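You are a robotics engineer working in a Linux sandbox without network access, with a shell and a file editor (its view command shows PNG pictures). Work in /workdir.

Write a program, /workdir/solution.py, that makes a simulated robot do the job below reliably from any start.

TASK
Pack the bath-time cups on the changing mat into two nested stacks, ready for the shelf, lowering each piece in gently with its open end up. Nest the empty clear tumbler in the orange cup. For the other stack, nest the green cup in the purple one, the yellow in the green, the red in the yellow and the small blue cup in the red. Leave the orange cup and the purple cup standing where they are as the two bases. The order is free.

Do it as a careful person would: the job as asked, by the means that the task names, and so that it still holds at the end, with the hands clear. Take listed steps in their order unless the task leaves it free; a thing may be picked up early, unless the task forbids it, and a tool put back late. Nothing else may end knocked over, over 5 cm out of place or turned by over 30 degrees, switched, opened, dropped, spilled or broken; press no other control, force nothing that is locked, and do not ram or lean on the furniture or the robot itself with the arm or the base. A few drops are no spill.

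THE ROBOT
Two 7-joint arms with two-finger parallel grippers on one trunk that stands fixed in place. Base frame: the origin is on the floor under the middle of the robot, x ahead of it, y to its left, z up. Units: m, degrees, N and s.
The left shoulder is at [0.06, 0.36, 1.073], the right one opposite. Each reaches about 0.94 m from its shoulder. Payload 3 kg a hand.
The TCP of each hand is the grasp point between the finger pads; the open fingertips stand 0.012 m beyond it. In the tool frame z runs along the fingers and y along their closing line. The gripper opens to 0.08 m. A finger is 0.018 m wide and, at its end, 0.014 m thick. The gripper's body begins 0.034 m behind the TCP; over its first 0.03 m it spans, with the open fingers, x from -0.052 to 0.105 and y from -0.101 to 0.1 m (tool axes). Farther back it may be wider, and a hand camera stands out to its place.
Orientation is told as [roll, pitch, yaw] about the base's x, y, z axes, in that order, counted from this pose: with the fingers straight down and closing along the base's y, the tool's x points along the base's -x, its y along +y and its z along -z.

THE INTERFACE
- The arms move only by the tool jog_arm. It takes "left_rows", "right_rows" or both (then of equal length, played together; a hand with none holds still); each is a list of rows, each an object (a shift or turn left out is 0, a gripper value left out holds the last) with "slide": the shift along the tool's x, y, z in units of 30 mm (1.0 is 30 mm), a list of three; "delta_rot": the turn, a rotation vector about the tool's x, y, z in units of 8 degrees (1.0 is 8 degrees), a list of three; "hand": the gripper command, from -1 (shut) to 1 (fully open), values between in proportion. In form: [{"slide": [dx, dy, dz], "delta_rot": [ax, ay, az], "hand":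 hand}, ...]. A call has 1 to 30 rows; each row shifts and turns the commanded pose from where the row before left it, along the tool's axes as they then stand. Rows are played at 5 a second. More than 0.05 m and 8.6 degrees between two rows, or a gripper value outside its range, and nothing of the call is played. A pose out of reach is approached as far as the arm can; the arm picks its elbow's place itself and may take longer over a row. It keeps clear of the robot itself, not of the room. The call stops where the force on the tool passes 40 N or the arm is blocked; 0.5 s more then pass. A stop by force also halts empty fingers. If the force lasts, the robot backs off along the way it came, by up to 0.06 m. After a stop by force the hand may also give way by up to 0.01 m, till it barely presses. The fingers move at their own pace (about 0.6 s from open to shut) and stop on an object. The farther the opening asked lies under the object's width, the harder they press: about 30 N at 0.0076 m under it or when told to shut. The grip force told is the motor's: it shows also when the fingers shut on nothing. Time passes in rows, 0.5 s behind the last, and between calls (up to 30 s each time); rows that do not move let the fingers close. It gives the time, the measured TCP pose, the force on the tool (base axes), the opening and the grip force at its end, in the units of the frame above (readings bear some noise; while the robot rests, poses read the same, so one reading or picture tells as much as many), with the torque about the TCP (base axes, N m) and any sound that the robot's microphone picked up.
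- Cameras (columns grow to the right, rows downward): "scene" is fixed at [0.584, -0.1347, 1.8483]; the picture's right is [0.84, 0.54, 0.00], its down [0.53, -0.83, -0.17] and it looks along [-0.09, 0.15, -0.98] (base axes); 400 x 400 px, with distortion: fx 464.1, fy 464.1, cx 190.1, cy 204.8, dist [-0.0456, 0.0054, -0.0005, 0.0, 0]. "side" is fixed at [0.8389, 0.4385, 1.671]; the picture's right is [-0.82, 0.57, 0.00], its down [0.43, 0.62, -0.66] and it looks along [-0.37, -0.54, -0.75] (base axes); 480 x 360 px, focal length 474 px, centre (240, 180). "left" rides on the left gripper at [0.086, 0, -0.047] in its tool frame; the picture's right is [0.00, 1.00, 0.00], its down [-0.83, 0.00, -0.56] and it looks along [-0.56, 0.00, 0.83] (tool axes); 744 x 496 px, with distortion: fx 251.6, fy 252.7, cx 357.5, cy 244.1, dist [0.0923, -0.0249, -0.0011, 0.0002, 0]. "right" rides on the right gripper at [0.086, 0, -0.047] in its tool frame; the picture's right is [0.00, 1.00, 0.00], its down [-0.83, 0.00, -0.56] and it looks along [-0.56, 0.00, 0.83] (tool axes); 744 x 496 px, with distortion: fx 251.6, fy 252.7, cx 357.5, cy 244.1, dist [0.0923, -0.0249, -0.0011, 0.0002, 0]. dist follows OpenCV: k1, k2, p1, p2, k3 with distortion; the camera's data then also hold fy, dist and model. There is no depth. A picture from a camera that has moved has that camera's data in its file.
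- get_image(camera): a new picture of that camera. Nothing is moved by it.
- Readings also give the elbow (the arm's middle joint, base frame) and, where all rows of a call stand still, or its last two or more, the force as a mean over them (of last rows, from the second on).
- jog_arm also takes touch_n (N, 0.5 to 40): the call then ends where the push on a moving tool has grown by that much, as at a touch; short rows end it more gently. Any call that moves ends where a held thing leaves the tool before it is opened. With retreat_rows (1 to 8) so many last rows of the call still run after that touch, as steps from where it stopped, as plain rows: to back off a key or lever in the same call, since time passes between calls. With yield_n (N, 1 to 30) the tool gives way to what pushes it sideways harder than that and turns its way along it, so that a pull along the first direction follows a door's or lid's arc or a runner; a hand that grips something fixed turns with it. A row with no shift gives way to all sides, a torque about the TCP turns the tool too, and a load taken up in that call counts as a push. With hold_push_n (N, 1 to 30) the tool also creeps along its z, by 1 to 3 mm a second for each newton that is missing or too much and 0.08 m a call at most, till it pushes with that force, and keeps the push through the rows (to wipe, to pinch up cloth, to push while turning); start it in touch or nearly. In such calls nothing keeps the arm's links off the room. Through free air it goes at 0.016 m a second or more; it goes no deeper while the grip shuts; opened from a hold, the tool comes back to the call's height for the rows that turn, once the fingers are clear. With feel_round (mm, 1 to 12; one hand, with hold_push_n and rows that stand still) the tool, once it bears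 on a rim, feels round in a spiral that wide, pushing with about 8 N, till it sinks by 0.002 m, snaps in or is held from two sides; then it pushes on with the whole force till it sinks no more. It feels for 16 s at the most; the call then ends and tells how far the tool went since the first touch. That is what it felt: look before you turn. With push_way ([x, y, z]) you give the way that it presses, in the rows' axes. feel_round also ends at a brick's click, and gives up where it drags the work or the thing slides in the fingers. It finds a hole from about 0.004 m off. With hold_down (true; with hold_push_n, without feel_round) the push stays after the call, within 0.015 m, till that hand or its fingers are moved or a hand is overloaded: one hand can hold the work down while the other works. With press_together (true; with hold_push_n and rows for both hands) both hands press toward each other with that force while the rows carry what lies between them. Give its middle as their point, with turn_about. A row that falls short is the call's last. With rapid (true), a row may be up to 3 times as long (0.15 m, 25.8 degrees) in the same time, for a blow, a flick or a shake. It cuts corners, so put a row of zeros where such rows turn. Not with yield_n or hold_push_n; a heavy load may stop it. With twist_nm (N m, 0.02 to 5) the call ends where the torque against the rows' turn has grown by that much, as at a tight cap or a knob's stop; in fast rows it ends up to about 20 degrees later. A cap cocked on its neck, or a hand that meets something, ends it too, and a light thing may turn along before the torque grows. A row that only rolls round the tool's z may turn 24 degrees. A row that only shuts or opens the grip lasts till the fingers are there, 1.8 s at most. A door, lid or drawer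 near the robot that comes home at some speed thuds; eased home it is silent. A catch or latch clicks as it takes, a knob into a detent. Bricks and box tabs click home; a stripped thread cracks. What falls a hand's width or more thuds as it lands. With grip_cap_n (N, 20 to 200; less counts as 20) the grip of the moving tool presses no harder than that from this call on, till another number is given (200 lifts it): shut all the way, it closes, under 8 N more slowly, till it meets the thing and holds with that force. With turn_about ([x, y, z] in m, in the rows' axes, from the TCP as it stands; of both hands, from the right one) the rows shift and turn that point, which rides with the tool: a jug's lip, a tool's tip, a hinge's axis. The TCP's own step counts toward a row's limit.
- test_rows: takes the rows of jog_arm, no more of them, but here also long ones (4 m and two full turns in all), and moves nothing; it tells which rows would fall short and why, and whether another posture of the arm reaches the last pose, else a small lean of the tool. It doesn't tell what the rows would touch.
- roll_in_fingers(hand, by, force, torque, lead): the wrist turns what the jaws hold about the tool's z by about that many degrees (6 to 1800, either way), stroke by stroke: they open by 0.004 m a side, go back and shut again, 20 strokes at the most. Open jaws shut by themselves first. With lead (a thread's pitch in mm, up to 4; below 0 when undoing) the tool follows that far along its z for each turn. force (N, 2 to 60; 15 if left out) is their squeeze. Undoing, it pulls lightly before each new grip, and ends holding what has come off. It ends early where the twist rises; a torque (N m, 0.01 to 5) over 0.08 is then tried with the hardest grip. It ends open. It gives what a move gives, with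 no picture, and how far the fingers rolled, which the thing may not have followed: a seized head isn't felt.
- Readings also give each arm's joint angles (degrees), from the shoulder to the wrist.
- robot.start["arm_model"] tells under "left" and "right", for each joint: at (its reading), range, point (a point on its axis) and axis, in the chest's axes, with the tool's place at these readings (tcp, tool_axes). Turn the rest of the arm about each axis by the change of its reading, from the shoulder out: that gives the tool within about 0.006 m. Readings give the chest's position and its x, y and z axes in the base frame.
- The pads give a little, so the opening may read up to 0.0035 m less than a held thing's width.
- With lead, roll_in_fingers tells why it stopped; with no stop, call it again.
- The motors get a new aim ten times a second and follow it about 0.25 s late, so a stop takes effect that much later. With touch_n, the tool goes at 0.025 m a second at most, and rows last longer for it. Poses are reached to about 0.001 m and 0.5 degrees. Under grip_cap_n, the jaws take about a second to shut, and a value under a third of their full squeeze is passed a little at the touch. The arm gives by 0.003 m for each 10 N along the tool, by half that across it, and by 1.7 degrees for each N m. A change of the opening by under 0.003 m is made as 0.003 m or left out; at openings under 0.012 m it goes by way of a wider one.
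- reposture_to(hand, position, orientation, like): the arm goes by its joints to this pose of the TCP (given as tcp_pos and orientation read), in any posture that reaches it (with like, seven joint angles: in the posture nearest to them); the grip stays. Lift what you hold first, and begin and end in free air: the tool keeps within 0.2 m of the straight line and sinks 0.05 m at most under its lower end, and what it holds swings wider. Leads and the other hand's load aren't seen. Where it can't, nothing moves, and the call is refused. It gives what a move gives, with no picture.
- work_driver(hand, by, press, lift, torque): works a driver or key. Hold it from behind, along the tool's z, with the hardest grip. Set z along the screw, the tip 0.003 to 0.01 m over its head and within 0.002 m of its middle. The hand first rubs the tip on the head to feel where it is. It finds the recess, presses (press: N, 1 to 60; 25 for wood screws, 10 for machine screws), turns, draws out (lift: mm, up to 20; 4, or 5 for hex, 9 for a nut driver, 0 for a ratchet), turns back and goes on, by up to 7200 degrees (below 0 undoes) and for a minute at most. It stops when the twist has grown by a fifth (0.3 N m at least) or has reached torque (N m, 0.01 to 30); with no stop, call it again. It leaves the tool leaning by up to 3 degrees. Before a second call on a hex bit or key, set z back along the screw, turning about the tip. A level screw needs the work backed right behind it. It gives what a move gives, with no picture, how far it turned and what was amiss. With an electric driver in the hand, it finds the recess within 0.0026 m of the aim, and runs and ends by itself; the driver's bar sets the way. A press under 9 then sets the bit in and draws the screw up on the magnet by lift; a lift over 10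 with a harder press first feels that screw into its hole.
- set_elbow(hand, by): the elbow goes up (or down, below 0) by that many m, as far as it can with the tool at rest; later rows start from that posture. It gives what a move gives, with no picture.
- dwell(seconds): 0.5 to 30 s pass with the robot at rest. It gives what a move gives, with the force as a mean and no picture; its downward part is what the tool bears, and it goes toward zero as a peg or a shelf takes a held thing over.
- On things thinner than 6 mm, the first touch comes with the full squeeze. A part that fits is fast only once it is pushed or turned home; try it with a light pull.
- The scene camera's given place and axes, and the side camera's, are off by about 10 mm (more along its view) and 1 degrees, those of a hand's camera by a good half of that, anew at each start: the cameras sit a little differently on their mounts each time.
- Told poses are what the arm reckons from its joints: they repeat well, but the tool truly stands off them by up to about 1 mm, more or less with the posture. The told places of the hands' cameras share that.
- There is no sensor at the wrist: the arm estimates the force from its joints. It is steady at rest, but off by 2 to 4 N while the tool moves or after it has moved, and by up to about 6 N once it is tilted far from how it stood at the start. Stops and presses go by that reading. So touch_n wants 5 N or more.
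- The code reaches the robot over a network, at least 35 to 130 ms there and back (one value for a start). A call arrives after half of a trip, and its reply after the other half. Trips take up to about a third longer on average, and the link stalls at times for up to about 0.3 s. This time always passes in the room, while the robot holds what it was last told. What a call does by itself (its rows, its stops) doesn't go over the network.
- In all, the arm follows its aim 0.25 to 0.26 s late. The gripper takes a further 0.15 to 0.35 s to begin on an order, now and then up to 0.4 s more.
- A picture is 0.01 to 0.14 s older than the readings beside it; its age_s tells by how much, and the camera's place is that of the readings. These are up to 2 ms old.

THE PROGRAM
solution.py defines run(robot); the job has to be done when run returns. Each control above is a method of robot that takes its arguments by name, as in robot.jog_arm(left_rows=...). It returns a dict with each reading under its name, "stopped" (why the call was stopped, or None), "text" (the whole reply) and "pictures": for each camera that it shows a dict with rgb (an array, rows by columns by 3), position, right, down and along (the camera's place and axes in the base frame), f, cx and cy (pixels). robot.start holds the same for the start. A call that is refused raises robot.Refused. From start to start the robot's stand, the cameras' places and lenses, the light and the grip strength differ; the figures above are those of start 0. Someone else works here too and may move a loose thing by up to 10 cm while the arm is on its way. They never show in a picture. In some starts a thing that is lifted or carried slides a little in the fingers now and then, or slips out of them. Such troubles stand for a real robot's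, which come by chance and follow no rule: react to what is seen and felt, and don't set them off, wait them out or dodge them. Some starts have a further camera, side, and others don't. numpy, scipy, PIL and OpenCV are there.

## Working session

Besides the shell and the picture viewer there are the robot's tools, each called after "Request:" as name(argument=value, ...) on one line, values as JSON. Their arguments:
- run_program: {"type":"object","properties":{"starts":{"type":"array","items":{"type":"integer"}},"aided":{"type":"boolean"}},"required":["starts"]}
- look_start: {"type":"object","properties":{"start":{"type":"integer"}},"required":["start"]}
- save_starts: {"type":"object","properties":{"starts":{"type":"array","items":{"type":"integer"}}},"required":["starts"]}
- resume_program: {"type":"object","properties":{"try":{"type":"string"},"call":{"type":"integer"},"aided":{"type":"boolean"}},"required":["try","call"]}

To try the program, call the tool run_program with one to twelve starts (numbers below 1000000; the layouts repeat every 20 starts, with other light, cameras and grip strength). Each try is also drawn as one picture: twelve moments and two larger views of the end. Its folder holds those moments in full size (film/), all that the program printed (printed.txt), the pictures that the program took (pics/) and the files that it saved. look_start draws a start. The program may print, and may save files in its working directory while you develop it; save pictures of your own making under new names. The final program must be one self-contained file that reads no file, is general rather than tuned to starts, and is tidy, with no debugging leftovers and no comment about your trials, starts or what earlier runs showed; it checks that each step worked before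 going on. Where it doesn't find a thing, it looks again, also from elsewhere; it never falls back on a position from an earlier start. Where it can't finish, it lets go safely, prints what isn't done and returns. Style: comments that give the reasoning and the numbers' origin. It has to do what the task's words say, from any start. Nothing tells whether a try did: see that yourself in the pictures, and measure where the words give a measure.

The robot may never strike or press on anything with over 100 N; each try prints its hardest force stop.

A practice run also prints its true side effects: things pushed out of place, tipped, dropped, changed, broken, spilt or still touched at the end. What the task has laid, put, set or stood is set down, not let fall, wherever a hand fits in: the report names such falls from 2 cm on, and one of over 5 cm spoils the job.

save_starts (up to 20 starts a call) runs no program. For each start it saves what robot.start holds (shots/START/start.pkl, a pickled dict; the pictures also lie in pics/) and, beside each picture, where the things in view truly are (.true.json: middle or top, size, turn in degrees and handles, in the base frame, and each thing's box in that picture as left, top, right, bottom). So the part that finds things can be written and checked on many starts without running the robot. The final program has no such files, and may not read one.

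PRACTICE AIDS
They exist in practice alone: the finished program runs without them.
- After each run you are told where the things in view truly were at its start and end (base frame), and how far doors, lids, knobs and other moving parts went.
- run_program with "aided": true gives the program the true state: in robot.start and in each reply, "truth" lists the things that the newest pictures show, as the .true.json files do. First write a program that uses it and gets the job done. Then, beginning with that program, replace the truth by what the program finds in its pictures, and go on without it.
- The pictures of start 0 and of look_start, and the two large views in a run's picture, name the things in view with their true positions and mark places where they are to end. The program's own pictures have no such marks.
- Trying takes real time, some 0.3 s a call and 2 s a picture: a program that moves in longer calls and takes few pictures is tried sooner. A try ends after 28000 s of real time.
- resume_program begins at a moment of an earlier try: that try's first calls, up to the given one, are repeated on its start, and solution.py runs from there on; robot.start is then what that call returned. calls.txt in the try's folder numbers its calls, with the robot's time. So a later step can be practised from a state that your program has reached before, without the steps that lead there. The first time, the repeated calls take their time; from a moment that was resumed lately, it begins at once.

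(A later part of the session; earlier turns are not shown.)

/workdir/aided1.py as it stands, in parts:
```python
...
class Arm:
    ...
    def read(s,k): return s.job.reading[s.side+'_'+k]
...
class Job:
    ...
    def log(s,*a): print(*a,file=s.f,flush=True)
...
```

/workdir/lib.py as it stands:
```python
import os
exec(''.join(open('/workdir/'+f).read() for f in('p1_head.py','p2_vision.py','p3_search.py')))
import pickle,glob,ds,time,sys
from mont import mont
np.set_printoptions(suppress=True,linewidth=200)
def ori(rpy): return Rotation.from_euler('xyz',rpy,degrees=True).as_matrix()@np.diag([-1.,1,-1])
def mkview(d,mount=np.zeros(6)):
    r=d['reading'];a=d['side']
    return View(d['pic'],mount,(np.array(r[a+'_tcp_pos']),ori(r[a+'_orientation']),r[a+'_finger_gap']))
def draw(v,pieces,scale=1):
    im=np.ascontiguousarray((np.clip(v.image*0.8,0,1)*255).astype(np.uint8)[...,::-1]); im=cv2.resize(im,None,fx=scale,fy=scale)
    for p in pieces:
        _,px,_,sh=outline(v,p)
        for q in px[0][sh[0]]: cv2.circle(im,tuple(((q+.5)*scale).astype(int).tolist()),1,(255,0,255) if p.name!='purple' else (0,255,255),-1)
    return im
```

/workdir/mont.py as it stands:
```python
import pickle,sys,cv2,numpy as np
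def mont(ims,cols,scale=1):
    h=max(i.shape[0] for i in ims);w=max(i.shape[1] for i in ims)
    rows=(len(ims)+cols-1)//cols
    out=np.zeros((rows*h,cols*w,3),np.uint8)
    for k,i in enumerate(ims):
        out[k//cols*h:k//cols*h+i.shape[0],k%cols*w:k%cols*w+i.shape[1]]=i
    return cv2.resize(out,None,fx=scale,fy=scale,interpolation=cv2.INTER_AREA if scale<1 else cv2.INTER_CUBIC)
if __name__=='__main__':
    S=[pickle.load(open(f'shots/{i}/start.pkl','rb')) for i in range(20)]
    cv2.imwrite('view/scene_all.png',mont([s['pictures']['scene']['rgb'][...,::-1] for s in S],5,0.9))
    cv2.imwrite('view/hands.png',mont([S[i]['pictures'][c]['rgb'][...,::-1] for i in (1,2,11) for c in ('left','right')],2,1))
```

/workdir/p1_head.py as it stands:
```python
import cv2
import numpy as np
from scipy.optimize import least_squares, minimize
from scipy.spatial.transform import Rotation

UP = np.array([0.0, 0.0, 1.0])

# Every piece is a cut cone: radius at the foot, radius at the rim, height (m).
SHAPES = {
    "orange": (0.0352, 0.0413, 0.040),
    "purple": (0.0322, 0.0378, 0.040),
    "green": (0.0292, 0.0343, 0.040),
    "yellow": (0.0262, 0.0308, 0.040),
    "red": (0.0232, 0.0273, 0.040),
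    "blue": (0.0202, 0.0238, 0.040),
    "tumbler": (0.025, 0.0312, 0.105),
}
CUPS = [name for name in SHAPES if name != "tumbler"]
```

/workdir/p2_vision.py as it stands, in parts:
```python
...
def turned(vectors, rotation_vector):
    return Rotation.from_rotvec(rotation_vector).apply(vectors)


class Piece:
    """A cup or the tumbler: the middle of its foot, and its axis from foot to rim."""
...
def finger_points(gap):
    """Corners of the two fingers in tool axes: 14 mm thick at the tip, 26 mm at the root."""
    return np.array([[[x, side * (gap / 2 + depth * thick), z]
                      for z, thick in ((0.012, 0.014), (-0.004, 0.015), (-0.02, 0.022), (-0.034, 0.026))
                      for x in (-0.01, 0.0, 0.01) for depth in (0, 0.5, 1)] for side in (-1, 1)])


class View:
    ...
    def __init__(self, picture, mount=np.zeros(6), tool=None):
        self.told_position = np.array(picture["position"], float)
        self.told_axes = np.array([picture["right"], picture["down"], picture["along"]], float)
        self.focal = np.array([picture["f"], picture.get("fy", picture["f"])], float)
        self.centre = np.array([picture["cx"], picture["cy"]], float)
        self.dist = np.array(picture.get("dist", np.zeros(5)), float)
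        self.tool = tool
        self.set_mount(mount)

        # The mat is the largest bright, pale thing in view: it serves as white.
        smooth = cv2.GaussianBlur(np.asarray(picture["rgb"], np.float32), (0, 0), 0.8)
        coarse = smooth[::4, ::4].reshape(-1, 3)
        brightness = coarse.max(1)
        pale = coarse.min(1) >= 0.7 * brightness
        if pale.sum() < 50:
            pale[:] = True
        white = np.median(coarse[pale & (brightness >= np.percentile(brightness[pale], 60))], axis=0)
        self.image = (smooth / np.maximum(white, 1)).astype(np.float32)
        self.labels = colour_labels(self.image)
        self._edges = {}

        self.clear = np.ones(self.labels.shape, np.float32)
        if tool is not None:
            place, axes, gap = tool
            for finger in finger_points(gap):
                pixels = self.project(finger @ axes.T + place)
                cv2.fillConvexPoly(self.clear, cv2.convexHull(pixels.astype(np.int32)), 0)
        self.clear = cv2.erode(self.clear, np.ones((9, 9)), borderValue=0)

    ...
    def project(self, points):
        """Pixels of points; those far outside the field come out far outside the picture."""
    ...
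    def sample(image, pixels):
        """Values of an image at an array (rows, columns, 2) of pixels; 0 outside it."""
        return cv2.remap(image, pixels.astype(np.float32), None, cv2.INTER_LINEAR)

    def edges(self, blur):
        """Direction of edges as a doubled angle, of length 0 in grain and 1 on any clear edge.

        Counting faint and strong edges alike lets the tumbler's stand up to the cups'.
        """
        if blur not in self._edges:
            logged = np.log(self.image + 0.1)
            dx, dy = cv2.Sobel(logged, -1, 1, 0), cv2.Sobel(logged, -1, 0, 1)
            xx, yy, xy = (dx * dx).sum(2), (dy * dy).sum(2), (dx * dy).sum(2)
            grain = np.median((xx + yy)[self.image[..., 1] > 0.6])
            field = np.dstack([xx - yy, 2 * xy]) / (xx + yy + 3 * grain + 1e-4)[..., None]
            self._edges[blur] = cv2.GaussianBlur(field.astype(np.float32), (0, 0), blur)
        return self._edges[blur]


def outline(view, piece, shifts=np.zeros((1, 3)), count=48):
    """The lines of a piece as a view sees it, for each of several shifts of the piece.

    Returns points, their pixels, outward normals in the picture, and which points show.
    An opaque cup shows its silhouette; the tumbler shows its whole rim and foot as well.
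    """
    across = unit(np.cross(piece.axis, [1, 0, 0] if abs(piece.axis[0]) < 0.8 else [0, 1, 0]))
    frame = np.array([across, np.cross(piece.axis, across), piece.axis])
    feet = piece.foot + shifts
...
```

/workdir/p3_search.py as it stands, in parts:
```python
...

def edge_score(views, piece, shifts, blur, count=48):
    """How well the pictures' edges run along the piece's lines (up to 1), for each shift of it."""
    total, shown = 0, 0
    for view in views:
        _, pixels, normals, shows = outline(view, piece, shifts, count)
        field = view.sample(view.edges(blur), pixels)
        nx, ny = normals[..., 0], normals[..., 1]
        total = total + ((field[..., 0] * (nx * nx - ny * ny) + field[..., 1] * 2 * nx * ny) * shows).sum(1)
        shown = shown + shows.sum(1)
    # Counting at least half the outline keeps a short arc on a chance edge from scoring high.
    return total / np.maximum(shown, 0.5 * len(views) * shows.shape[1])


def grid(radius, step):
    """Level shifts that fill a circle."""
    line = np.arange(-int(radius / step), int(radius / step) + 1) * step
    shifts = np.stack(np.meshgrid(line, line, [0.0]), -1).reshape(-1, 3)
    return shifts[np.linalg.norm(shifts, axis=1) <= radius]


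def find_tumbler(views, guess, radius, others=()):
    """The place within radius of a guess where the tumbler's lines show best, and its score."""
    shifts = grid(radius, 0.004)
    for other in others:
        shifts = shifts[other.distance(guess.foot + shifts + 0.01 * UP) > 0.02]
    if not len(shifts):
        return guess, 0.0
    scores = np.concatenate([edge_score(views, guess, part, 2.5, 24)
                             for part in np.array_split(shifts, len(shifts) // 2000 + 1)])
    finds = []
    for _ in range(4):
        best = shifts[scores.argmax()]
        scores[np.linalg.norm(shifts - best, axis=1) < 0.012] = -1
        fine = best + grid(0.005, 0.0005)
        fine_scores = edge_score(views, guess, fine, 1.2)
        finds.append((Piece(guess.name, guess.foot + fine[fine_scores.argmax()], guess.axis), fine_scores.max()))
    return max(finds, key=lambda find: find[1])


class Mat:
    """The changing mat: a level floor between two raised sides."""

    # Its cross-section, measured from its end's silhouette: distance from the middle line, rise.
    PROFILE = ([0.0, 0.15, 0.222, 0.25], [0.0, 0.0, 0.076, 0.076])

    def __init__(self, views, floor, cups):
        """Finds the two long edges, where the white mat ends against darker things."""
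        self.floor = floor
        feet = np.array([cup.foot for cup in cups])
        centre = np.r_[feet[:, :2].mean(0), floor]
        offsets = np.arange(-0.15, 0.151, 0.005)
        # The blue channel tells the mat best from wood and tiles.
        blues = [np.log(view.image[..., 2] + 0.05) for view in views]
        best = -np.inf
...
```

View /workdir/view/a.png

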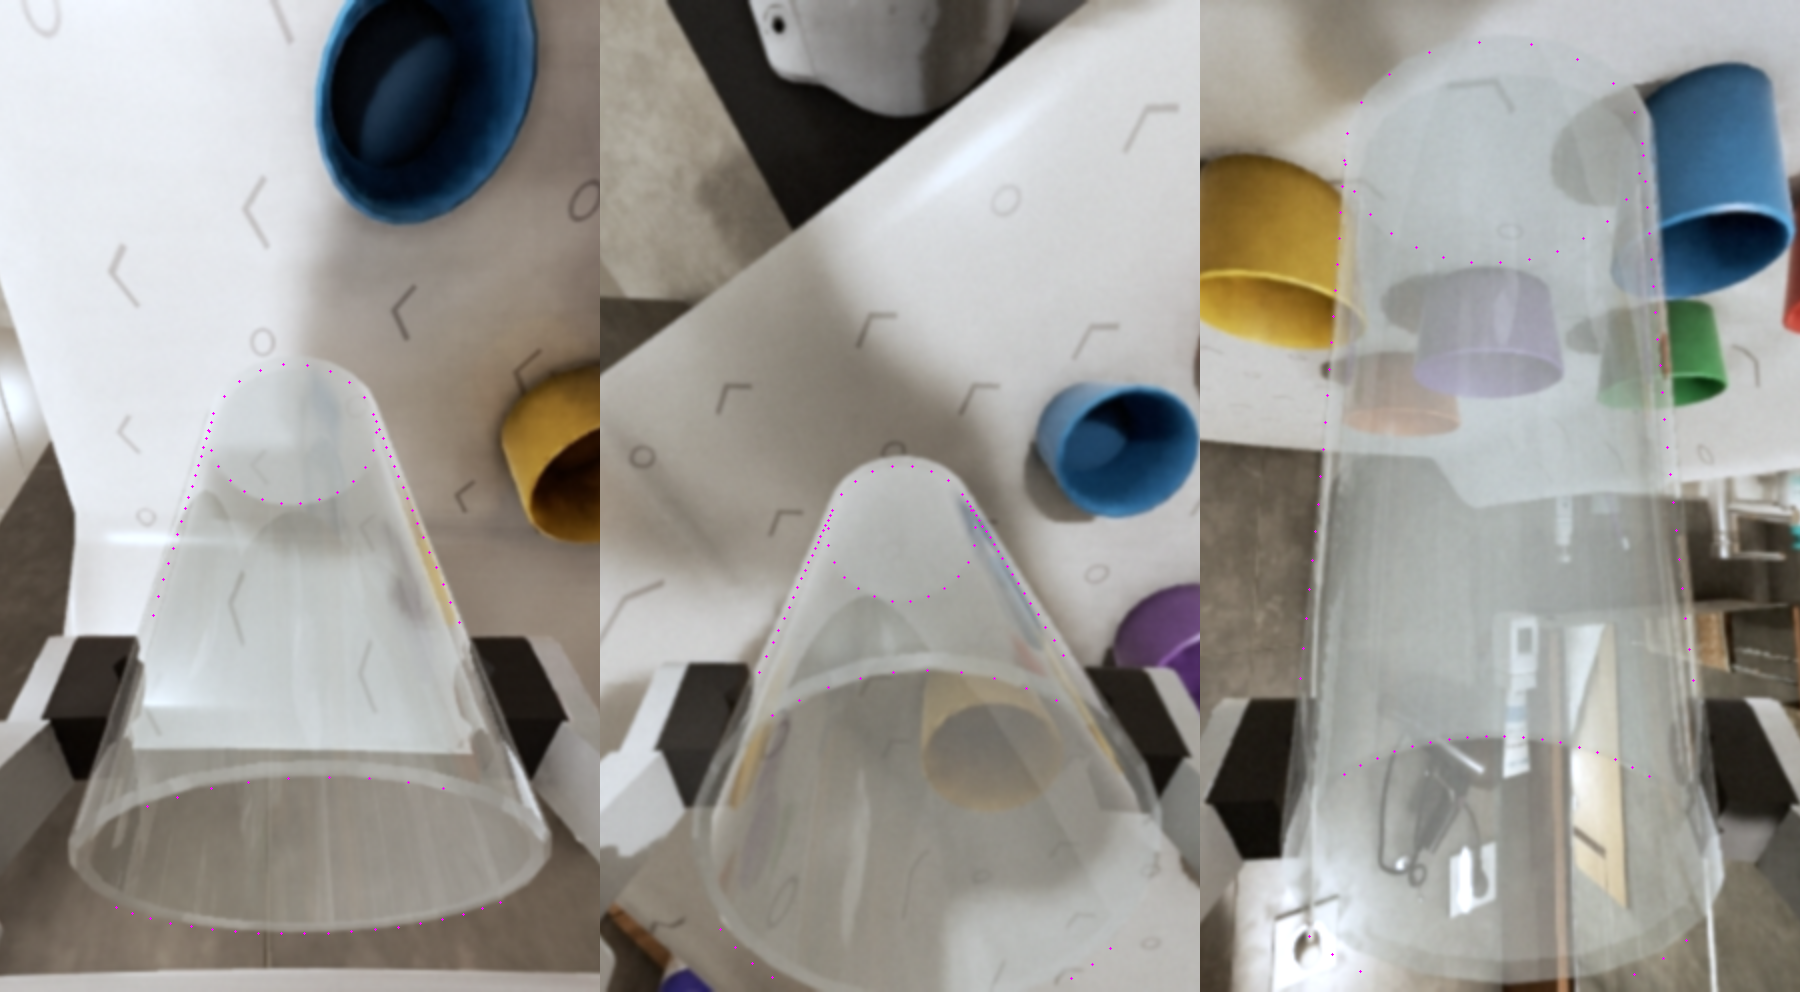

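```bash
cd /workdir && sed -i 's/"tumbler": (0.025, 0.0312, 0.105)/"tumbler": (0.0258, 0.0315, 0.105)/' p1_head.py && python3 - <<'E'
s=open('p2_vision.py').read()
i=s.index('    def edges(self, blur):'); j=s.index('def outline(')
s=s[:i]+'''    @cached_property
    def edges(self):
        """Direction of edges as a doubled angle, of length 0 in grain and 1 on any clear edge.

        Counting faint and strong edges alike lets the tumbler's stand up to those behind it.
        """
        logged = np.log(self.image + 0.1)
        dx, dy = cv2.Sobel(logged, -1, 1, 0), cv2.Sobel(logged, -1, 0, 1)
        xx, yy, xy = (dx * dx).sum(2), (dy * dy).sum(2), (dx * dy).sum(2)
        grain = np.median((xx + yy)[self.image[..., 1] >= np.median(self.image[..., 1])])
        return (np.dstack([xx - yy, 2 * xy]) / (xx + yy + 3 * grain + 1e-4)[..., None]).astype(np.float32)


'''+s[j:]
s=s.replace("        self._edges = {}\n","")
s=s.replace('''            for finger in finger_points(gap):
                pixels = self.project(finger @ axes.T + place)
''','''            palm = np.array([[x, y, -0.033] for x in (-0.03, 0.0) for y in np.linspace(-0.1, 0.1, 9)])
            for part in (*finger_points(gap), palm):
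                pixels = self.project(part @ axes.T + place)
''')
open('p2_vision.py','w').write(s)
s=open('p1_head.py').read()
s="from functools import cached_property\n\n"+s if 'cached' not in s else s
open('p1_head.py','w').write(s)
s=open('p3_search.py').read()
i=s.index('def edge_score('); j=s.index('class Mat:')
s=s[:i]+'''def grid(radius, step):
    """Level shifts that fill a circle."""
    line = np.arange(-int(radius / step), int(radius / step) + 1) * step
    shifts = np.stack(np.meshgrid(line, line, [0.0]), -1).reshape(-1, 3)
    return shifts[np.linalg.norm(shifts, axis=1) <= radius]


def tumbler_scorer(views, cups, blur):
    """A function that tells how well edges run along the tumbler's lines (up to 1), for each shift of it."""
    fields = []
    for view in views:
        # The cups' own rims and walls are rubbed out, lest they pass for the tumbler's.
        field = view.edges.copy()
        for cup in cups:
            _, pixels, _, shows = outline(view, cup, count=160)
            for pixel in pixels[0, shows[0] | (np.arange(shows.size) < 160)].astype(int).tolist():
                cv2.circle(field, pixel, 5, 0, -1)
        fields.append(cv2.GaussianBlur(field, (0, 0), blur))

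    def scores(tumbler, shifts):
        total, shown = 0, 0
        for view, field in zip(views, fields):
            _, pixels, normals, shows = outline(view, tumbler, shifts, 24 if len(shifts) > 1000 else 48)
            along = view.sample(field, pixels)
            nx, ny = normals[..., 0], normals[..., 1]
            total = total + ((along[..., 0] * (nx * nx - ny * ny) + along[..., 1] * 2 * nx * ny) * shows).sum(1)
            shown = shown + shows.sum(1)
        # Counting at least half the outline keeps a short arc on a chance edge from scoring high.
        return total / np.maximum(shown, 0.5 * len(views) * shows.shape[1])

    return scores


def find_tumbler(views, guess, radius, cups):
    """The place within radius of a guess where the tumbler's lines show best, and its score."""
    coarse, fine = tumbler_scorer(views, cups, 2.5), tumbler_scorer(views, cups, 1.5)
    shifts = grid(radius, 0.004 if radius > 0.03 else 0.002)
    scores = np.concatenate([coarse(guess, part) for part in np.array_split(shifts, len(shifts) // 2500 + 1)])
    finds = []
    for _ in range(4):
        near = shifts[scores.argmax()] + grid(0.005, 0.0005)
        scores[np.linalg.norm(shifts - near.mean(0), axis=1) < 0.012] = -1
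        near_scores = fine(guess, near)
        finds.append((Piece(guess.name, guess.foot + near[near_scores.argmax()], guess.axis), near_scores.max()))
    return max(finds, key=lambda find: find[1])


def find_held_tumbler(view, guess, cups):
    """The tumbler in the fingers, and its score: it can only slide or swing square to their closing line."""
    place, axes, _ = view.tool
    scorer = tumbler_scorer([view], cups, 2.5)
    shifts = grid(0.015, 0.001) @ axes.T[[0, 2, 1]]
    finds = []
    for swing in np.radians(np.arange(-14, 15, 2)):
        turn = swing * axes[:, 1]
        swung = Piece(guess.name, place + turned(guess.foot - place, turn), turned(guess.axis, turn))
        # Its faint lines leave some doubt, so a slide has to show: 10 mm or 6 degrees cost 0.08.
        scores = scorer(swung, shifts) - 8 * np.linalg.norm(shifts, axis=1) - 0.8 * abs(swing)
        finds.append((Piece(swung.name, swung.foot + shifts[scores.argmax()], swung.axis), scores.max()))
    return max(finds, key=lambda find: find[1])


'''+s[j:]
open('p3_search.py','w').write(s)
E
cat > t_track2.py <<'E'
from lib import *
cal=pickle.load(open('cal.pkl','rb'))
rng=np.random.default_rng(0)
ims=[]
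for fn in sorted(cal):
    L=pickle.load(open(fn,'rb')); th={}; m,z=cal[fn]; o=[]
    for d in L[:5]: th.update(ds.tru(d['truth']))
    cups=[Piece(k,th[k]+UP*(z-0.929)) for k in CUPS]; T=Piece('tumbler',th['tumbler']+UP*(z-0.929))
    V=[mkview(d,m) for d in L[:4]]
    c,sc=find_tumbler(V,Piece('tumbler',cups[1].foot),0.3,cups); c2,sc2=find_tumbler(V,Piece('tumbler',cups[2].foot),0.17,cups)
    o.append(f'all {((c.foot-T.foot)*1000)[:2].round().astype(int)} {sc:.2f} ({sc2:.2f})')
    for d in L:
        th.update(ds.tru(d['truth']))
        if not d['tag'].endswith(' tumbler'): continue
        stage,n=d['tag'].split()
        v=mkview(d,m); T=Piece(n,th[n]+UP*(z-0.929))
        g=Piece(n,T.foot+rng.normal(size=3)*0.001*[1,1,0])
        if stage in('lifted','over'):
            c,sc=find_held_tumbler(v,g,cups)
            pl,ax,_=v.tool; t=np.radians(6)*ax[:,1]; g2=Piece(n,pl+turned(g.foot-pl,t)+UP*0.005,turned(g.axis,t)); c2,sc2=find_held_tumbler(v,g2,cups)
            o.append(f'{stage[:4]} {np.linalg.norm(c.foot-T.foot)*1000:.0f} {c.lean:.0f} {sc:.2f} /{np.linalg.norm(c2.foot-T.foot)*1000:.0f} {c2.lean:.0f} {sc2:.2f}')
        elif stage in('around','after','hover'):
            c,sc=find_tumbler([v],g,0.02 if stage!='hover' else 0.1,cups); o.append(f'{stage[:4]} {((c.foot-T.foot)*1000)[:2].round().astype(int)} {sc:.2f}')
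            if stage=='hover':
                f=max(find_tumbler([v],Piece(n,T.foot+0.07*np.array([np.cos(a),np.sin(a),0])),0.05,cups)[1] for a in np.arange(6)*1.05); o[-1]+=f' ({f:.2f})'
    print(fn[5:16],' | '.join(o))
E
time python3 t_track2.py
```

```text
004_start0/ all [1 0] 0.55 (0.28) | hove [1 1] 0.52 (0.47) | arou [1 0] 0.57 | lift 2 0 0.51 /11 8 0.41 | over 3 0 0.42 /11 8 0.46 | afte [0 1] 0.63
004_start1/ all [-1  1] 0.48 (0.19) | hove [0 0] 0.55 (0.24) | arou [-1  0] 0.64 | lift 1 0 0.43 /7 4 0.38 | over 1 0 0.48 /3 2 0.41 | afte [0 0] 0.68
004_start11 all [ 0 -1] 0.42 (0.12) | hove [ 0 -1] 0.58 (0.33) | arou [ 0 -1] 0.58 | lift 2 0 0.30 /4 6 0.24
005_start11 all [ 0 -1] 0.41 (0.11) | hove [-1 -1] 0.34 (0.21) | arou [0 0] 0.37 | lift 3 0 0.20 /7 6 0.14 | over 1 0 0.38 /1 0 0.26 | afte [-1  0] 0.44
006_start1/ all [-1  0] 0.49 (0.18) | hove [1 0] 0.53 (0.23) | arou [1 1] 0.63 | lift 2 0 0.38 /7 6 0.31 | over 2 0 0.44 /2 2 0.39 | afte [1 1] 0.68
006_start14 all [-1  1] 0.43 (0.12) | hove [-2  1] 0.39 (0.29) | arou [0 1] 0.43 | lift 1 0 0.27 /7 6 0.22 | over 1 0 0.36 /9 6 0.29 | afte [-1  1] 0.40
006_start17 all [-1  0] 0.48 (0.14) | hove [-39  46] 0.36 (0.37) | arou [ 0 -1] 0.45 | lift 1 0 0.30 /9 6 0.26 | over 2 0 0.39 /10 6 0.37 | afte [0 2] 0.47
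006_start2/ all [ 0 -1] 0.55 (0.29) | hove [1 0] 0.58 (0.53) | arou [2 0] 0.53 | lift 4 0 0.43 /7 6 0.37 | over 4 0 0.45 /7 6 0.42 | afte [0 0] 0.66
006_start3/ all [-1 -1] 0.44 (0.24) | hove [-36  75] 0.61 (0.61) | arou [-1  2] 0.38 | lift 3 0 0.38 /8 6 0.30 | over 2 0 0.41 /9 6 0.34 | afte [-2  2] 0.52
006_start4/ all [-2  1] 0.58 (0.17) | hove [-1  0] 0.62 (0.35) | arou [-1  0] 0.64 | lift 3 2 0.53 /7 4 0.47 | over 2 0 0.43 /2 4 0.32 | afte [-1 -1] 0.70
006_start5/ all [ 1 -2] 0.52 (0.31) | hove [1 0] 0.55 (0.30) | arou [-1  1] 0.55 | lift 1 0 0.50 /11 6 0.40 | over 1 0 0.46 /9 6 0.41 | afte [0 0] 0.65
006_start7/ all [-1  1] 0.57 (0.18) | hove [0 1] 0.64 (0.45) | arou [-1  1] 0.64 | lift 2 0 0.42 /3 2 0.32 | over 1 0 0.54 /3 2 0.47 | afte [-1  0] 0.75
real	0m42.103s
user	0m41.024s
sys	0m1.936s
```

```bash
cd /workdir && python3 - <<'E'
s=open('p3_search.py').read()
s=s.replace('''        fields.append(cv2.GaussianBlur(field, (0, 0), blur))
''','''        # Taking off the wider mean leaves thin lines, and drops the mat's broad shading.
        fields.append(cv2.GaussianBlur(field, (0, 0), blur) - cv2.GaussianBlur(field, (0, 0), 9))
''')
s=s.replace("0.5 * len(views) * shows.shape[1]","0.7 * len(views) * shows.shape[1]").replace("at least half the outline","most of the outline at least")
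s=s.replace("tumbler_scorer([view], cups, 2.5)","tumbler_scorer([view], cups, 2)").replace("- 8 * np.linalg.norm(shifts, axis=1) - 0.8 * abs(swing)","- 3 * np.linalg.norm(shifts, axis=1) - 0.3 * abs(swing)")
open('p3_search.py','w').write(s)
E
time python3 t_track2.py
```

```text
004_start0/ all [1 0] 0.37 (0.16) | hove [1 1] 0.30 (0.18) | arou [1 0] 0.32 | lift 2 0 0.33 /2 0 0.29 | over 3 0 0.23 /11 8 0.23 | afte [0 1] 0.32
004_start1/ all [-1  1] 0.31 (0.13) | hove [0 0] 0.32 (0.16) | arou [-1  0] 0.30 | lift 1 0 0.22 /3 2 0.18 | over 1 0 0.24 /2 2 0.21 | afte [1 0] 0.41
004_start11 all [ 0 -1] 0.27 (0.07) | hove [ 0 -1] 0.31 (0.22) | arou [ 0 -1] 0.29 | lift 1 6 0.25 /4 6 0.26
005_start11 all [ 0 -1] 0.26 (0.07) | hove [-1 -1] 0.19 (0.12) | arou [0 0] 0.23 | lift 4 0 0.15 /3 2 0.12 | over 1 2 0.23 /1 0 0.19 | afte [-1  0] 0.23
006_start1/ all [-1  1] 0.32 (0.12) | hove [1 0] 0.31 (0.14) | arou [1 1] 0.28 | lift 1 0 0.16 /3 2 0.12 | over 2 2 0.21 /2 2 0.19 | afte [1 1] 0.40
006_start14 all [-1  1] 0.27 (0.07) | hove [-2  1] 0.22 (0.12) | arou [0 1] 0.24 | lift 2 2 0.18 /4 2 0.14 | over 1 0 0.20 /2 0 0.17 | afte [-2  0] 0.20
006_start17 all [-1  0] 0.28 (0.08) | hove [-2 -2] 0.14 (0.10) | arou [ 0 -1] 0.21 | lift 3 0 0.20 /4 2 0.16 | over 2 0 0.18 /11 6 0.17 | afte [0 2] 0.25
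006_start2/ all [0 0] 0.37 (0.18) | hove [0 0] 0.33 (0.37) | arou [-1  1] 0.26 | lift 4 2 0.17 /4 2 0.15 | over 1 0 0.18 /2 4 0.17 | afte [0 0] 0.32
006_start3/ all [-1  0] 0.30 (0.15) | hove [-36  75] 0.33 (0.32) | arou [-1  2] 0.19 | lift 3 0 0.22 /3 0 0.18 | over 2 0 0.26 /3 0 0.22 | afte [-2  2] 0.26
006_start4/ all [-2  1] 0.35 (0.11) | hove [-1  0] 0.32 (0.19) | arou [-1  0] 0.32 | lift 3 2 0.24 /3 2 0.21 | over 2 0 0.15 /2 0 0.10 | afte [-1 -1] 0.42
006_start5/ all [ 0 -1] 0.35 (0.18) | hove [0 0] 0.30 (0.19) | arou [-1  1] 0.28 | lift 2 0 0.25 /2 0 0.20 | over 2 0 0.23 /3 4 0.20 | afte [0 0] 0.34
006_start7/ all [-1  1] 0.34 (0.10) | hove [0 1] 0.41 (0.18) | arou [-1  1] 0.35 | lift 3 2 0.15 /3 2 0.13 | over 2 0 0.24 /3 2 0.21 | afte [-1  0] 0.45
real	0m45.711s
user	0m44.459s
sys	0m1.979s
```

```bash
cd /workdir && python3 - <<'E'
from lib import *
cal=pickle.load(open('cal.pkl','rb')); ims=[]
for fn in('006_start3','006_start2','006_start17','004_start11'):
    fn=f'runs/{fn}/data.pkl'; L=pickle.load(open(fn,'rb')); th={}; m,z=cal[fn]
    for d in L[:5]: th.update(ds.tru(d['truth']))
    cups=[Piece(k,th[k]+UP*(z-0.929)) for k in CUPS]; T=Piece('tumbler',th['tumbler']+UP*(z-0.929))
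    v=mkview(L[4],m)
    f=max((find_tumbler([v],Piece('tumbler',T.foot+0.07*np.array([np.cos(a),np.sin(a),0])),0.05,cups) for a in np.arange(6)*1.05),key=lambda f:f[1])
    print(f[1],min(np.linalg.norm(c.foot-f[0].foot) for c in cups),find_tumbler([v],T,0.01,cups)[1])
    ims.append(draw(v,[f[0]]))
cv2.imwrite('view/a.png',mont(ims,2,1))
E
```

```text
0.3230077196264345 0.007902996483175242 0.18227693202467576
0.37199954647016553 0.027979082013733513 0.3314897764037784
0.10402572871939035 0.055032032754141175 0.1771609695227043
0.22470598982497045 0.05796981973406505 0.3095099271242772
```

View /workdir/view/a.png

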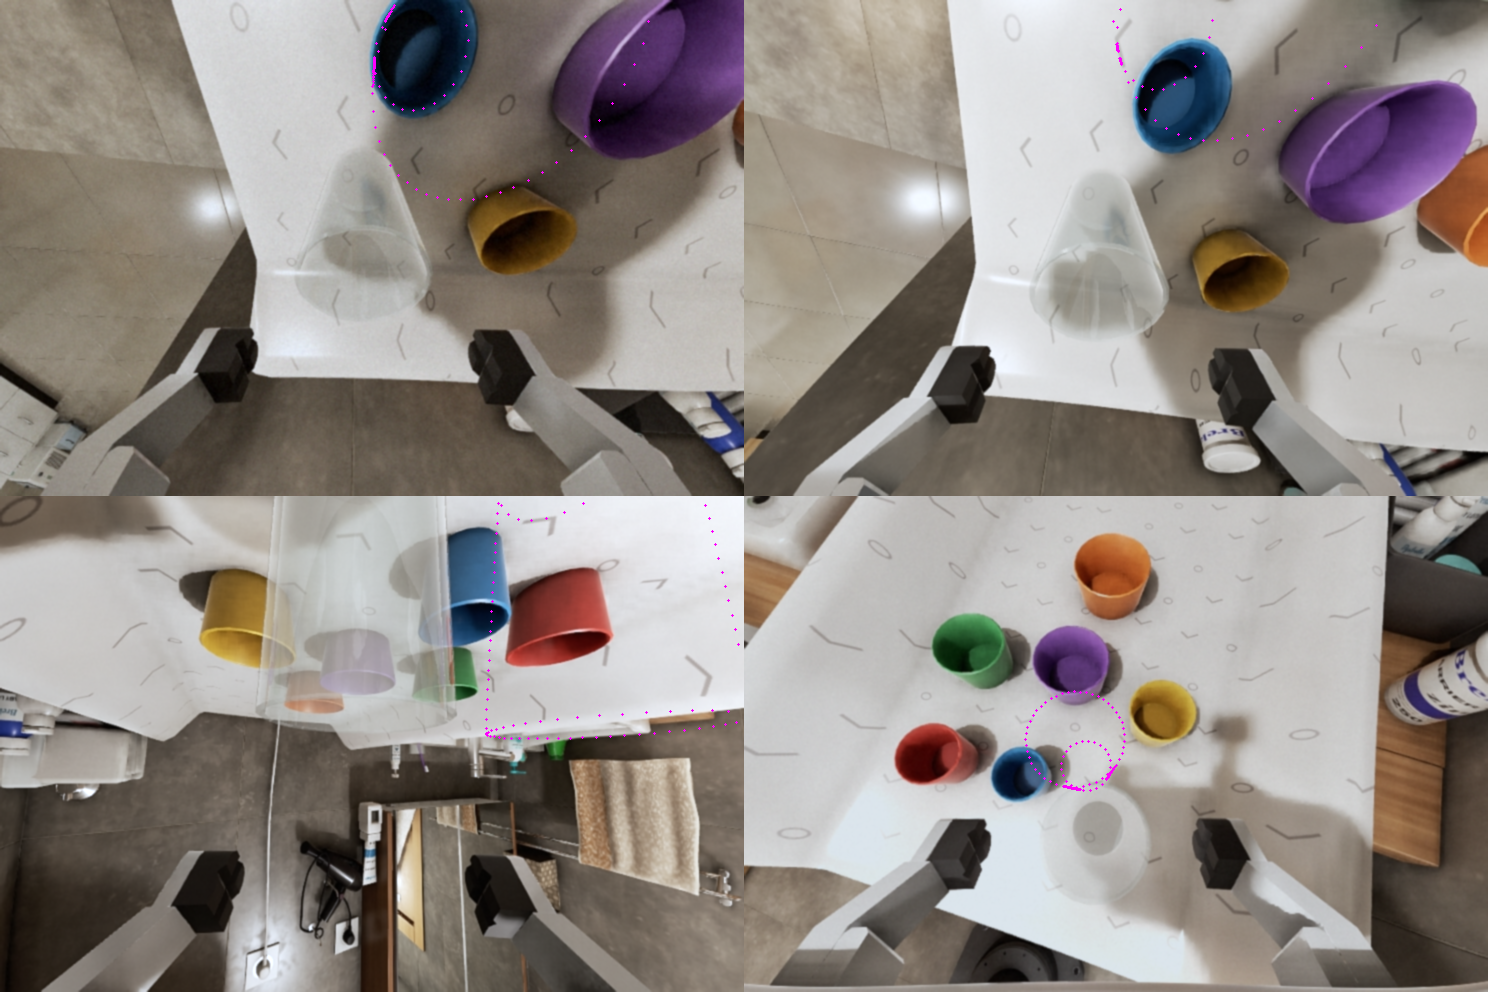

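```bash
cd /workdir && python3 - <<'E'
s=open('p3_search.py').read()
s=s.replace('''            total = total + ((along[..., 0] * (nx * nx - ny * ny) + along[..., 1] * 2 * nx * ny) * shows).sum(1)
            shown = shown + shows.sum(1)
        # Counting most of the outline at least keeps a short arc on a chance edge from scoring high.
        return total / np.maximum(shown, 0.7 * len(views) * shows.shape[1])
''','''            # Points of a foreshortened line crowd together and count for less.
            weight = np.minimum(np.linalg.norm(np.gradient(pixels, axis=1), axis=2), 6)
            total = total + ((along[..., 0] * (nx * nx - ny * ny) + along[..., 1] * 2 * nx * ny) * shows * weight).sum(1)
            shown, whole = shown + (shows * weight).sum(1), whole + weight.sum(1)
        # Counting most of the outline at least keeps a short arc on a chance edge from scoring high.
        return total / np.maximum(shown, 0.6 * whole)
''').replace("total, shown = 0, 0","total = shown = whole = 0")
s=s.replace('''    finds = []
    for _ in range(4):
''','''    for cup in cups:
        # It stands in the orange cup or clear of it, and clear of the others.
        apart = np.linalg.norm((guess.foot + shifts - cup.foot)[:, :2], axis=1)
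        scores[(apart < cup.rim_radius + 0.02) & ((apart > 0.015) | (cup.name != "orange"))] = -1
    finds = []
    for _ in range(4):
''')
open('p3_search.py','w').write(s)
E
time python3 t_track2.py; grep -h -B3 -A6 "truth" runs/006_start4/log.txt | grep -A12 "move yellow" | cut -c1-150 | head -40
```

```text
004_start0/ all [1 0] 0.37 (0.08) | hove [1 1] 0.29 (0.12) | arou [1 0] 0.32 | lift 2 0 0.33 /2 0 0.29 | over 3 0 0.23 /11 8 0.23 | afte [0 1] 0.32
004_start1/ all [0 1] 0.29 (0.07) | hove [0 0] 0.30 (0.15) | arou [-1  0] 0.29 | lift 3 0 0.23 /3 2 0.20 | over 2 2 0.24 /2 2 0.23 | afte [1 0] 0.40
004_start11 all [ 0 -1] 0.26 (0.06) | hove [ 0 -1] 0.37 (0.17) | arou [ 0 -1] 0.34 | lift 2 0 0.22 /2 0 0.18
005_start11 all [ 0 -1] 0.26 (0.05) | hove [-1 -1] 0.20 (0.13) | arou [0 0] 0.23 | lift 4 0 0.15 /3 2 0.12 | over 1 2 0.23 /1 0 0.19 | afte [-1  0] 0.26
006_start1/ all [-1  1] 0.30 (0.06) | hove [1 1] 0.28 (0.14) | arou [1 1] 0.27 | lift 1 0 0.17 /4 2 0.14 | over 2 2 0.22 /2 2 0.20 | afte [1 1] 0.40
006_start14 all [-1  1] 0.26 (0.06) | hove [-2  1] 0.23 (0.11) | arou [0 1] 0.24 | lift 2 2 0.18 /4 2 0.14 | over 1 0 0.20 /2 0 0.17 | afte [-2  0] 0.23
006_start17 all [-1  0] 0.28 (0.06) | hove [-2 -2] 0.16 (0.13) | arou [ 0 -1] 0.21 | lift 3 0 0.21 /4 2 0.17 | over 2 0 0.18 /11 6 0.18 | afte [0 2] 0.28
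006_start2/ all [0 0] 0.37 (0.08) | hove [0 0] 0.33 (0.14) | arou [-1  1] 0.26 | lift 4 0 0.19 /4 2 0.17 | over 3 2 0.21 /2 4 0.20 | afte [0 0] 0.33
006_start3/ all [-2  0] 0.30 (0.07) | hove [0 1] 0.17 (0.12) | arou [-1  2] 0.19 | lift 3 0 0.22 /3 0 0.18 | over 2 0 0.26 /3 0 0.22 | afte [-1  2] 0.24
006_start4/ all [-2  1] 0.33 (0.06) | hove [-1  0] 0.30 (0.13) | arou [-1  0] 0.30 | lift 3 2 0.25 /3 2 0.22 | over 2 0 0.16 /2 0 0.11 | afte [ 0 -1] 0.41
006_start5/ all [ 0 -1] 0.34 (0.08) | hove [0 0] 0.30 (0.13) | arou [-1  1] 0.29 | lift 2 0 0.26 /2 0 0.22 | over 2 0 0.23 /3 4 0.20 | afte [0 0] 0.34
006_start7/ all [-1  1] 0.32 (0.06) | hove [0 0] 0.37 (0.16) | arou [-1  1] 0.32 | lift 3 2 0.17 /3 2 0.14 | over 3 2 0.25 /3 2 0.23 | afte [-1  0] 0.44
== move yellow green
plan 0.2060248069972982 -50 -50 0 [0.    0.    0.038] 0.078 0.998
  jog 52.8 [0.399, -0.5103, 1.0278] [-0.2, 0.2, -49.9] gap 0.0798 0.1 F [1.2, -0.8, 2.3] q [-17.6, -28.4, -6.2, 153.6, -3.8, 54.9, 29.0] None []
 look hover yellow
     truth yellow [ 0.43  -0.519  0.929] tilt 0 yaw -89.0 rel tcp [ 0.031  -0.0087 -0.0588]
== move yellow green
plan 0.08633711112014741 -20 -20 0 [0.    0.    0.038] 0.078 0.998
  jog 55.1 [0.4309, -0.5184, 1.027] [-0.3, -0.2, -19.6] gap 0.0798 0.1 F [1.7, 0.3, 1.7] q [-11.3, -22.5, -11.5, 148.7, -5.8, 53.4, 1.1] None []
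 look hover yellow
     truth yellow [ 0.451 -0.525  0.929] tilt 0 yaw -88.0 rel tcp [ 0.0201 -0.0066 -0.058 ]
== move yellow green
plan 0.468881807022376 -40 -40 0 [0.    0.    0.038] 0.078 0.998
  jog 57.2 [0.4509, -0.5259, 1.0272] [0.4, 0.1, -40.4] gap 0.0798 0.0 F [1.2, -1.1, 2.0] q [-14.2, -18.3, -8.7, 145.0, -2.9, 53.1, 19.7] None []
 look hover yellow
  jog 60.3 [0.4508, -0.5246, 0.9672] [-0.1, 0.1, -39.8] gap 0.0798 0.0 F [2.1, -0.6, 0.8] q [-14.0, -12.2, -9.0, 149.1, -2.9, 43.1, 19.1] None []
 look around yellow
  jog 62.2 [0.4508, -0.5246, 0.9672] [-0.1, 0.1, -39.8] gap 0.0605 17.2 F [2.1, -0.6, 0.7] q [-14.0, -12.2, -9.0, 149.1, -2.9, 43.1, 19.1] None []
  jog 63.8 [0.4514, -0.5253, 1.0364] [-0.1, 0.1, -39.8] gap 0.0605 18.0 F [0.9, -0.1, 0.5] q [-14.2, -19.0, -8.4, 144.1, -3.4, 54.9, 19.6] None []
 look lifted yellow
     truth yellow [ 0.451 -0.525  0.998] tilt 0 yaw -88.0 rel tcp [-0.0004  0.0003  0.0016]
  jog 65.7 [0.4205, -0.4092, 1.0353] [-0.2, -0.3, -39.9] gap 0.0605 18.1 F [0.1, -1.8, 0.3] q [-8.6, -30.6, 0.9, 154.4, 0.2, 56.0, 32.0] None []
 look over yellow
     truth yellow [ 0.421 -0.409  0.997] tilt 0 yaw -88.0 rel tcp [0.0005 0.0002 0.0017]
real	0m48.238s
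user	0m46.857s
sys	0m2.210s
```

```bash
cd /workdir && python3 - <<'E'
import glob,re
for fn in sorted(glob.glob('runs/006*/log.txt')):
    L=open(fn).read().split('\n'); o=[]
    for i,l in enumerate(L):
        if l.startswith('plan'): t=int(l.split()[4])
        if l.startswith(' look seated'):
            n=l.split()[-1]; j=L[i-1]; z=float(re.search(r'\[[^,]*,[^,]*, ([\d.]*)\]',j).group(1)); F=re.search(r'F \[[^,]*,[^,]*, ([-\d.]*)\]',j).group(1)
            rim={'tumbler':0.934+0.105,'green':0.969,'yellow':0.979,'red':0.989,'blue':0.998}[n]
            o.append(f"{n[0]} t{t} {1000*(z-rim):.1f} F{F} {'S' if ' None [' not in j else '-'}")
    print(fn[5:16],' | '.join(o))
E
grep -h -o "q \[.*" runs/00[456]*/log.txt | sed 's/q \[[^]]*\] //' | sed 's/[0-9.]\+/#/g' | sort | uniq -c | sort -rn | cut -c1-330 | head -20
```

```text
006_start1/ t t-15 -19.0 F3.3 S | g t0 12.6 F-0.1 S | y t0 12.3 F2.1 S | r t-25 14.1 F3.2 S | b t-20 13.3 F2.8 S
006_start14 t t50 -3.0 F2.7 S | g t15 15.2 F2.5 S | y t10 14.2 F1.1 S | r t10 14.4 F0.8 S | b t10 14.6 F0.5 S
006_start17 t t50 -1.9 F3.2 S | g t15 16.0 F1.4 S | y t10 16.5 F2.5 S | r t10 15.3 F1.5 S | b t10 15.2 F1.8 S
006_start2/ t t0 -20.2 F0.3 S | g t0 12.6 F1.2 S | y t0 12.3 F1.1 S | r t0 11.8 F1.7 S | b t0 12.0 F1.5 S
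006_start3/ t t5 -20.8 F-0.6 S | g t0 12.8 F-0.3 S | y t10 13.6 F0.8 S | r t0 12.6 F0.5 S | b t0 12.3 F-0.1 S
006_start4/ t t-15 -18.4 F2.2 S | g t0 12.6 F2.0 S | y t0 12.5 F2.9 S | r t-25 30.0 F2.6 S | b t-20 15.1 F3.1 S
006_start5/ t t0 -21.5 F0.8 S | g t0 12.9 F0.9 S | y t0 12.6 F1.0 S | r t0 12.1 F1.0 S | b t0 11.3 F-0.4 S
006_start7/ t t-15 10.3 F-2.0 S | g t0 12.6 F0.4 S | y t0 13.3 F-0.3 S
    473 None []
     32 stopped in row # (right hand): the force on the tool changed by as much as was asked; the commanded pose now lies on the row's line, as far along as the tool got []
     20 stopped in row # (left hand): the force on the tool changed by as much as was asked; the commanded pose now lies on the row's line, as far along as the tool got []
      2 stopped in row # (right hand): the arm was blocked; the commanded pose is now the measured one ['the right forearm leant on something, up to # N', 'stops so far: #']
```

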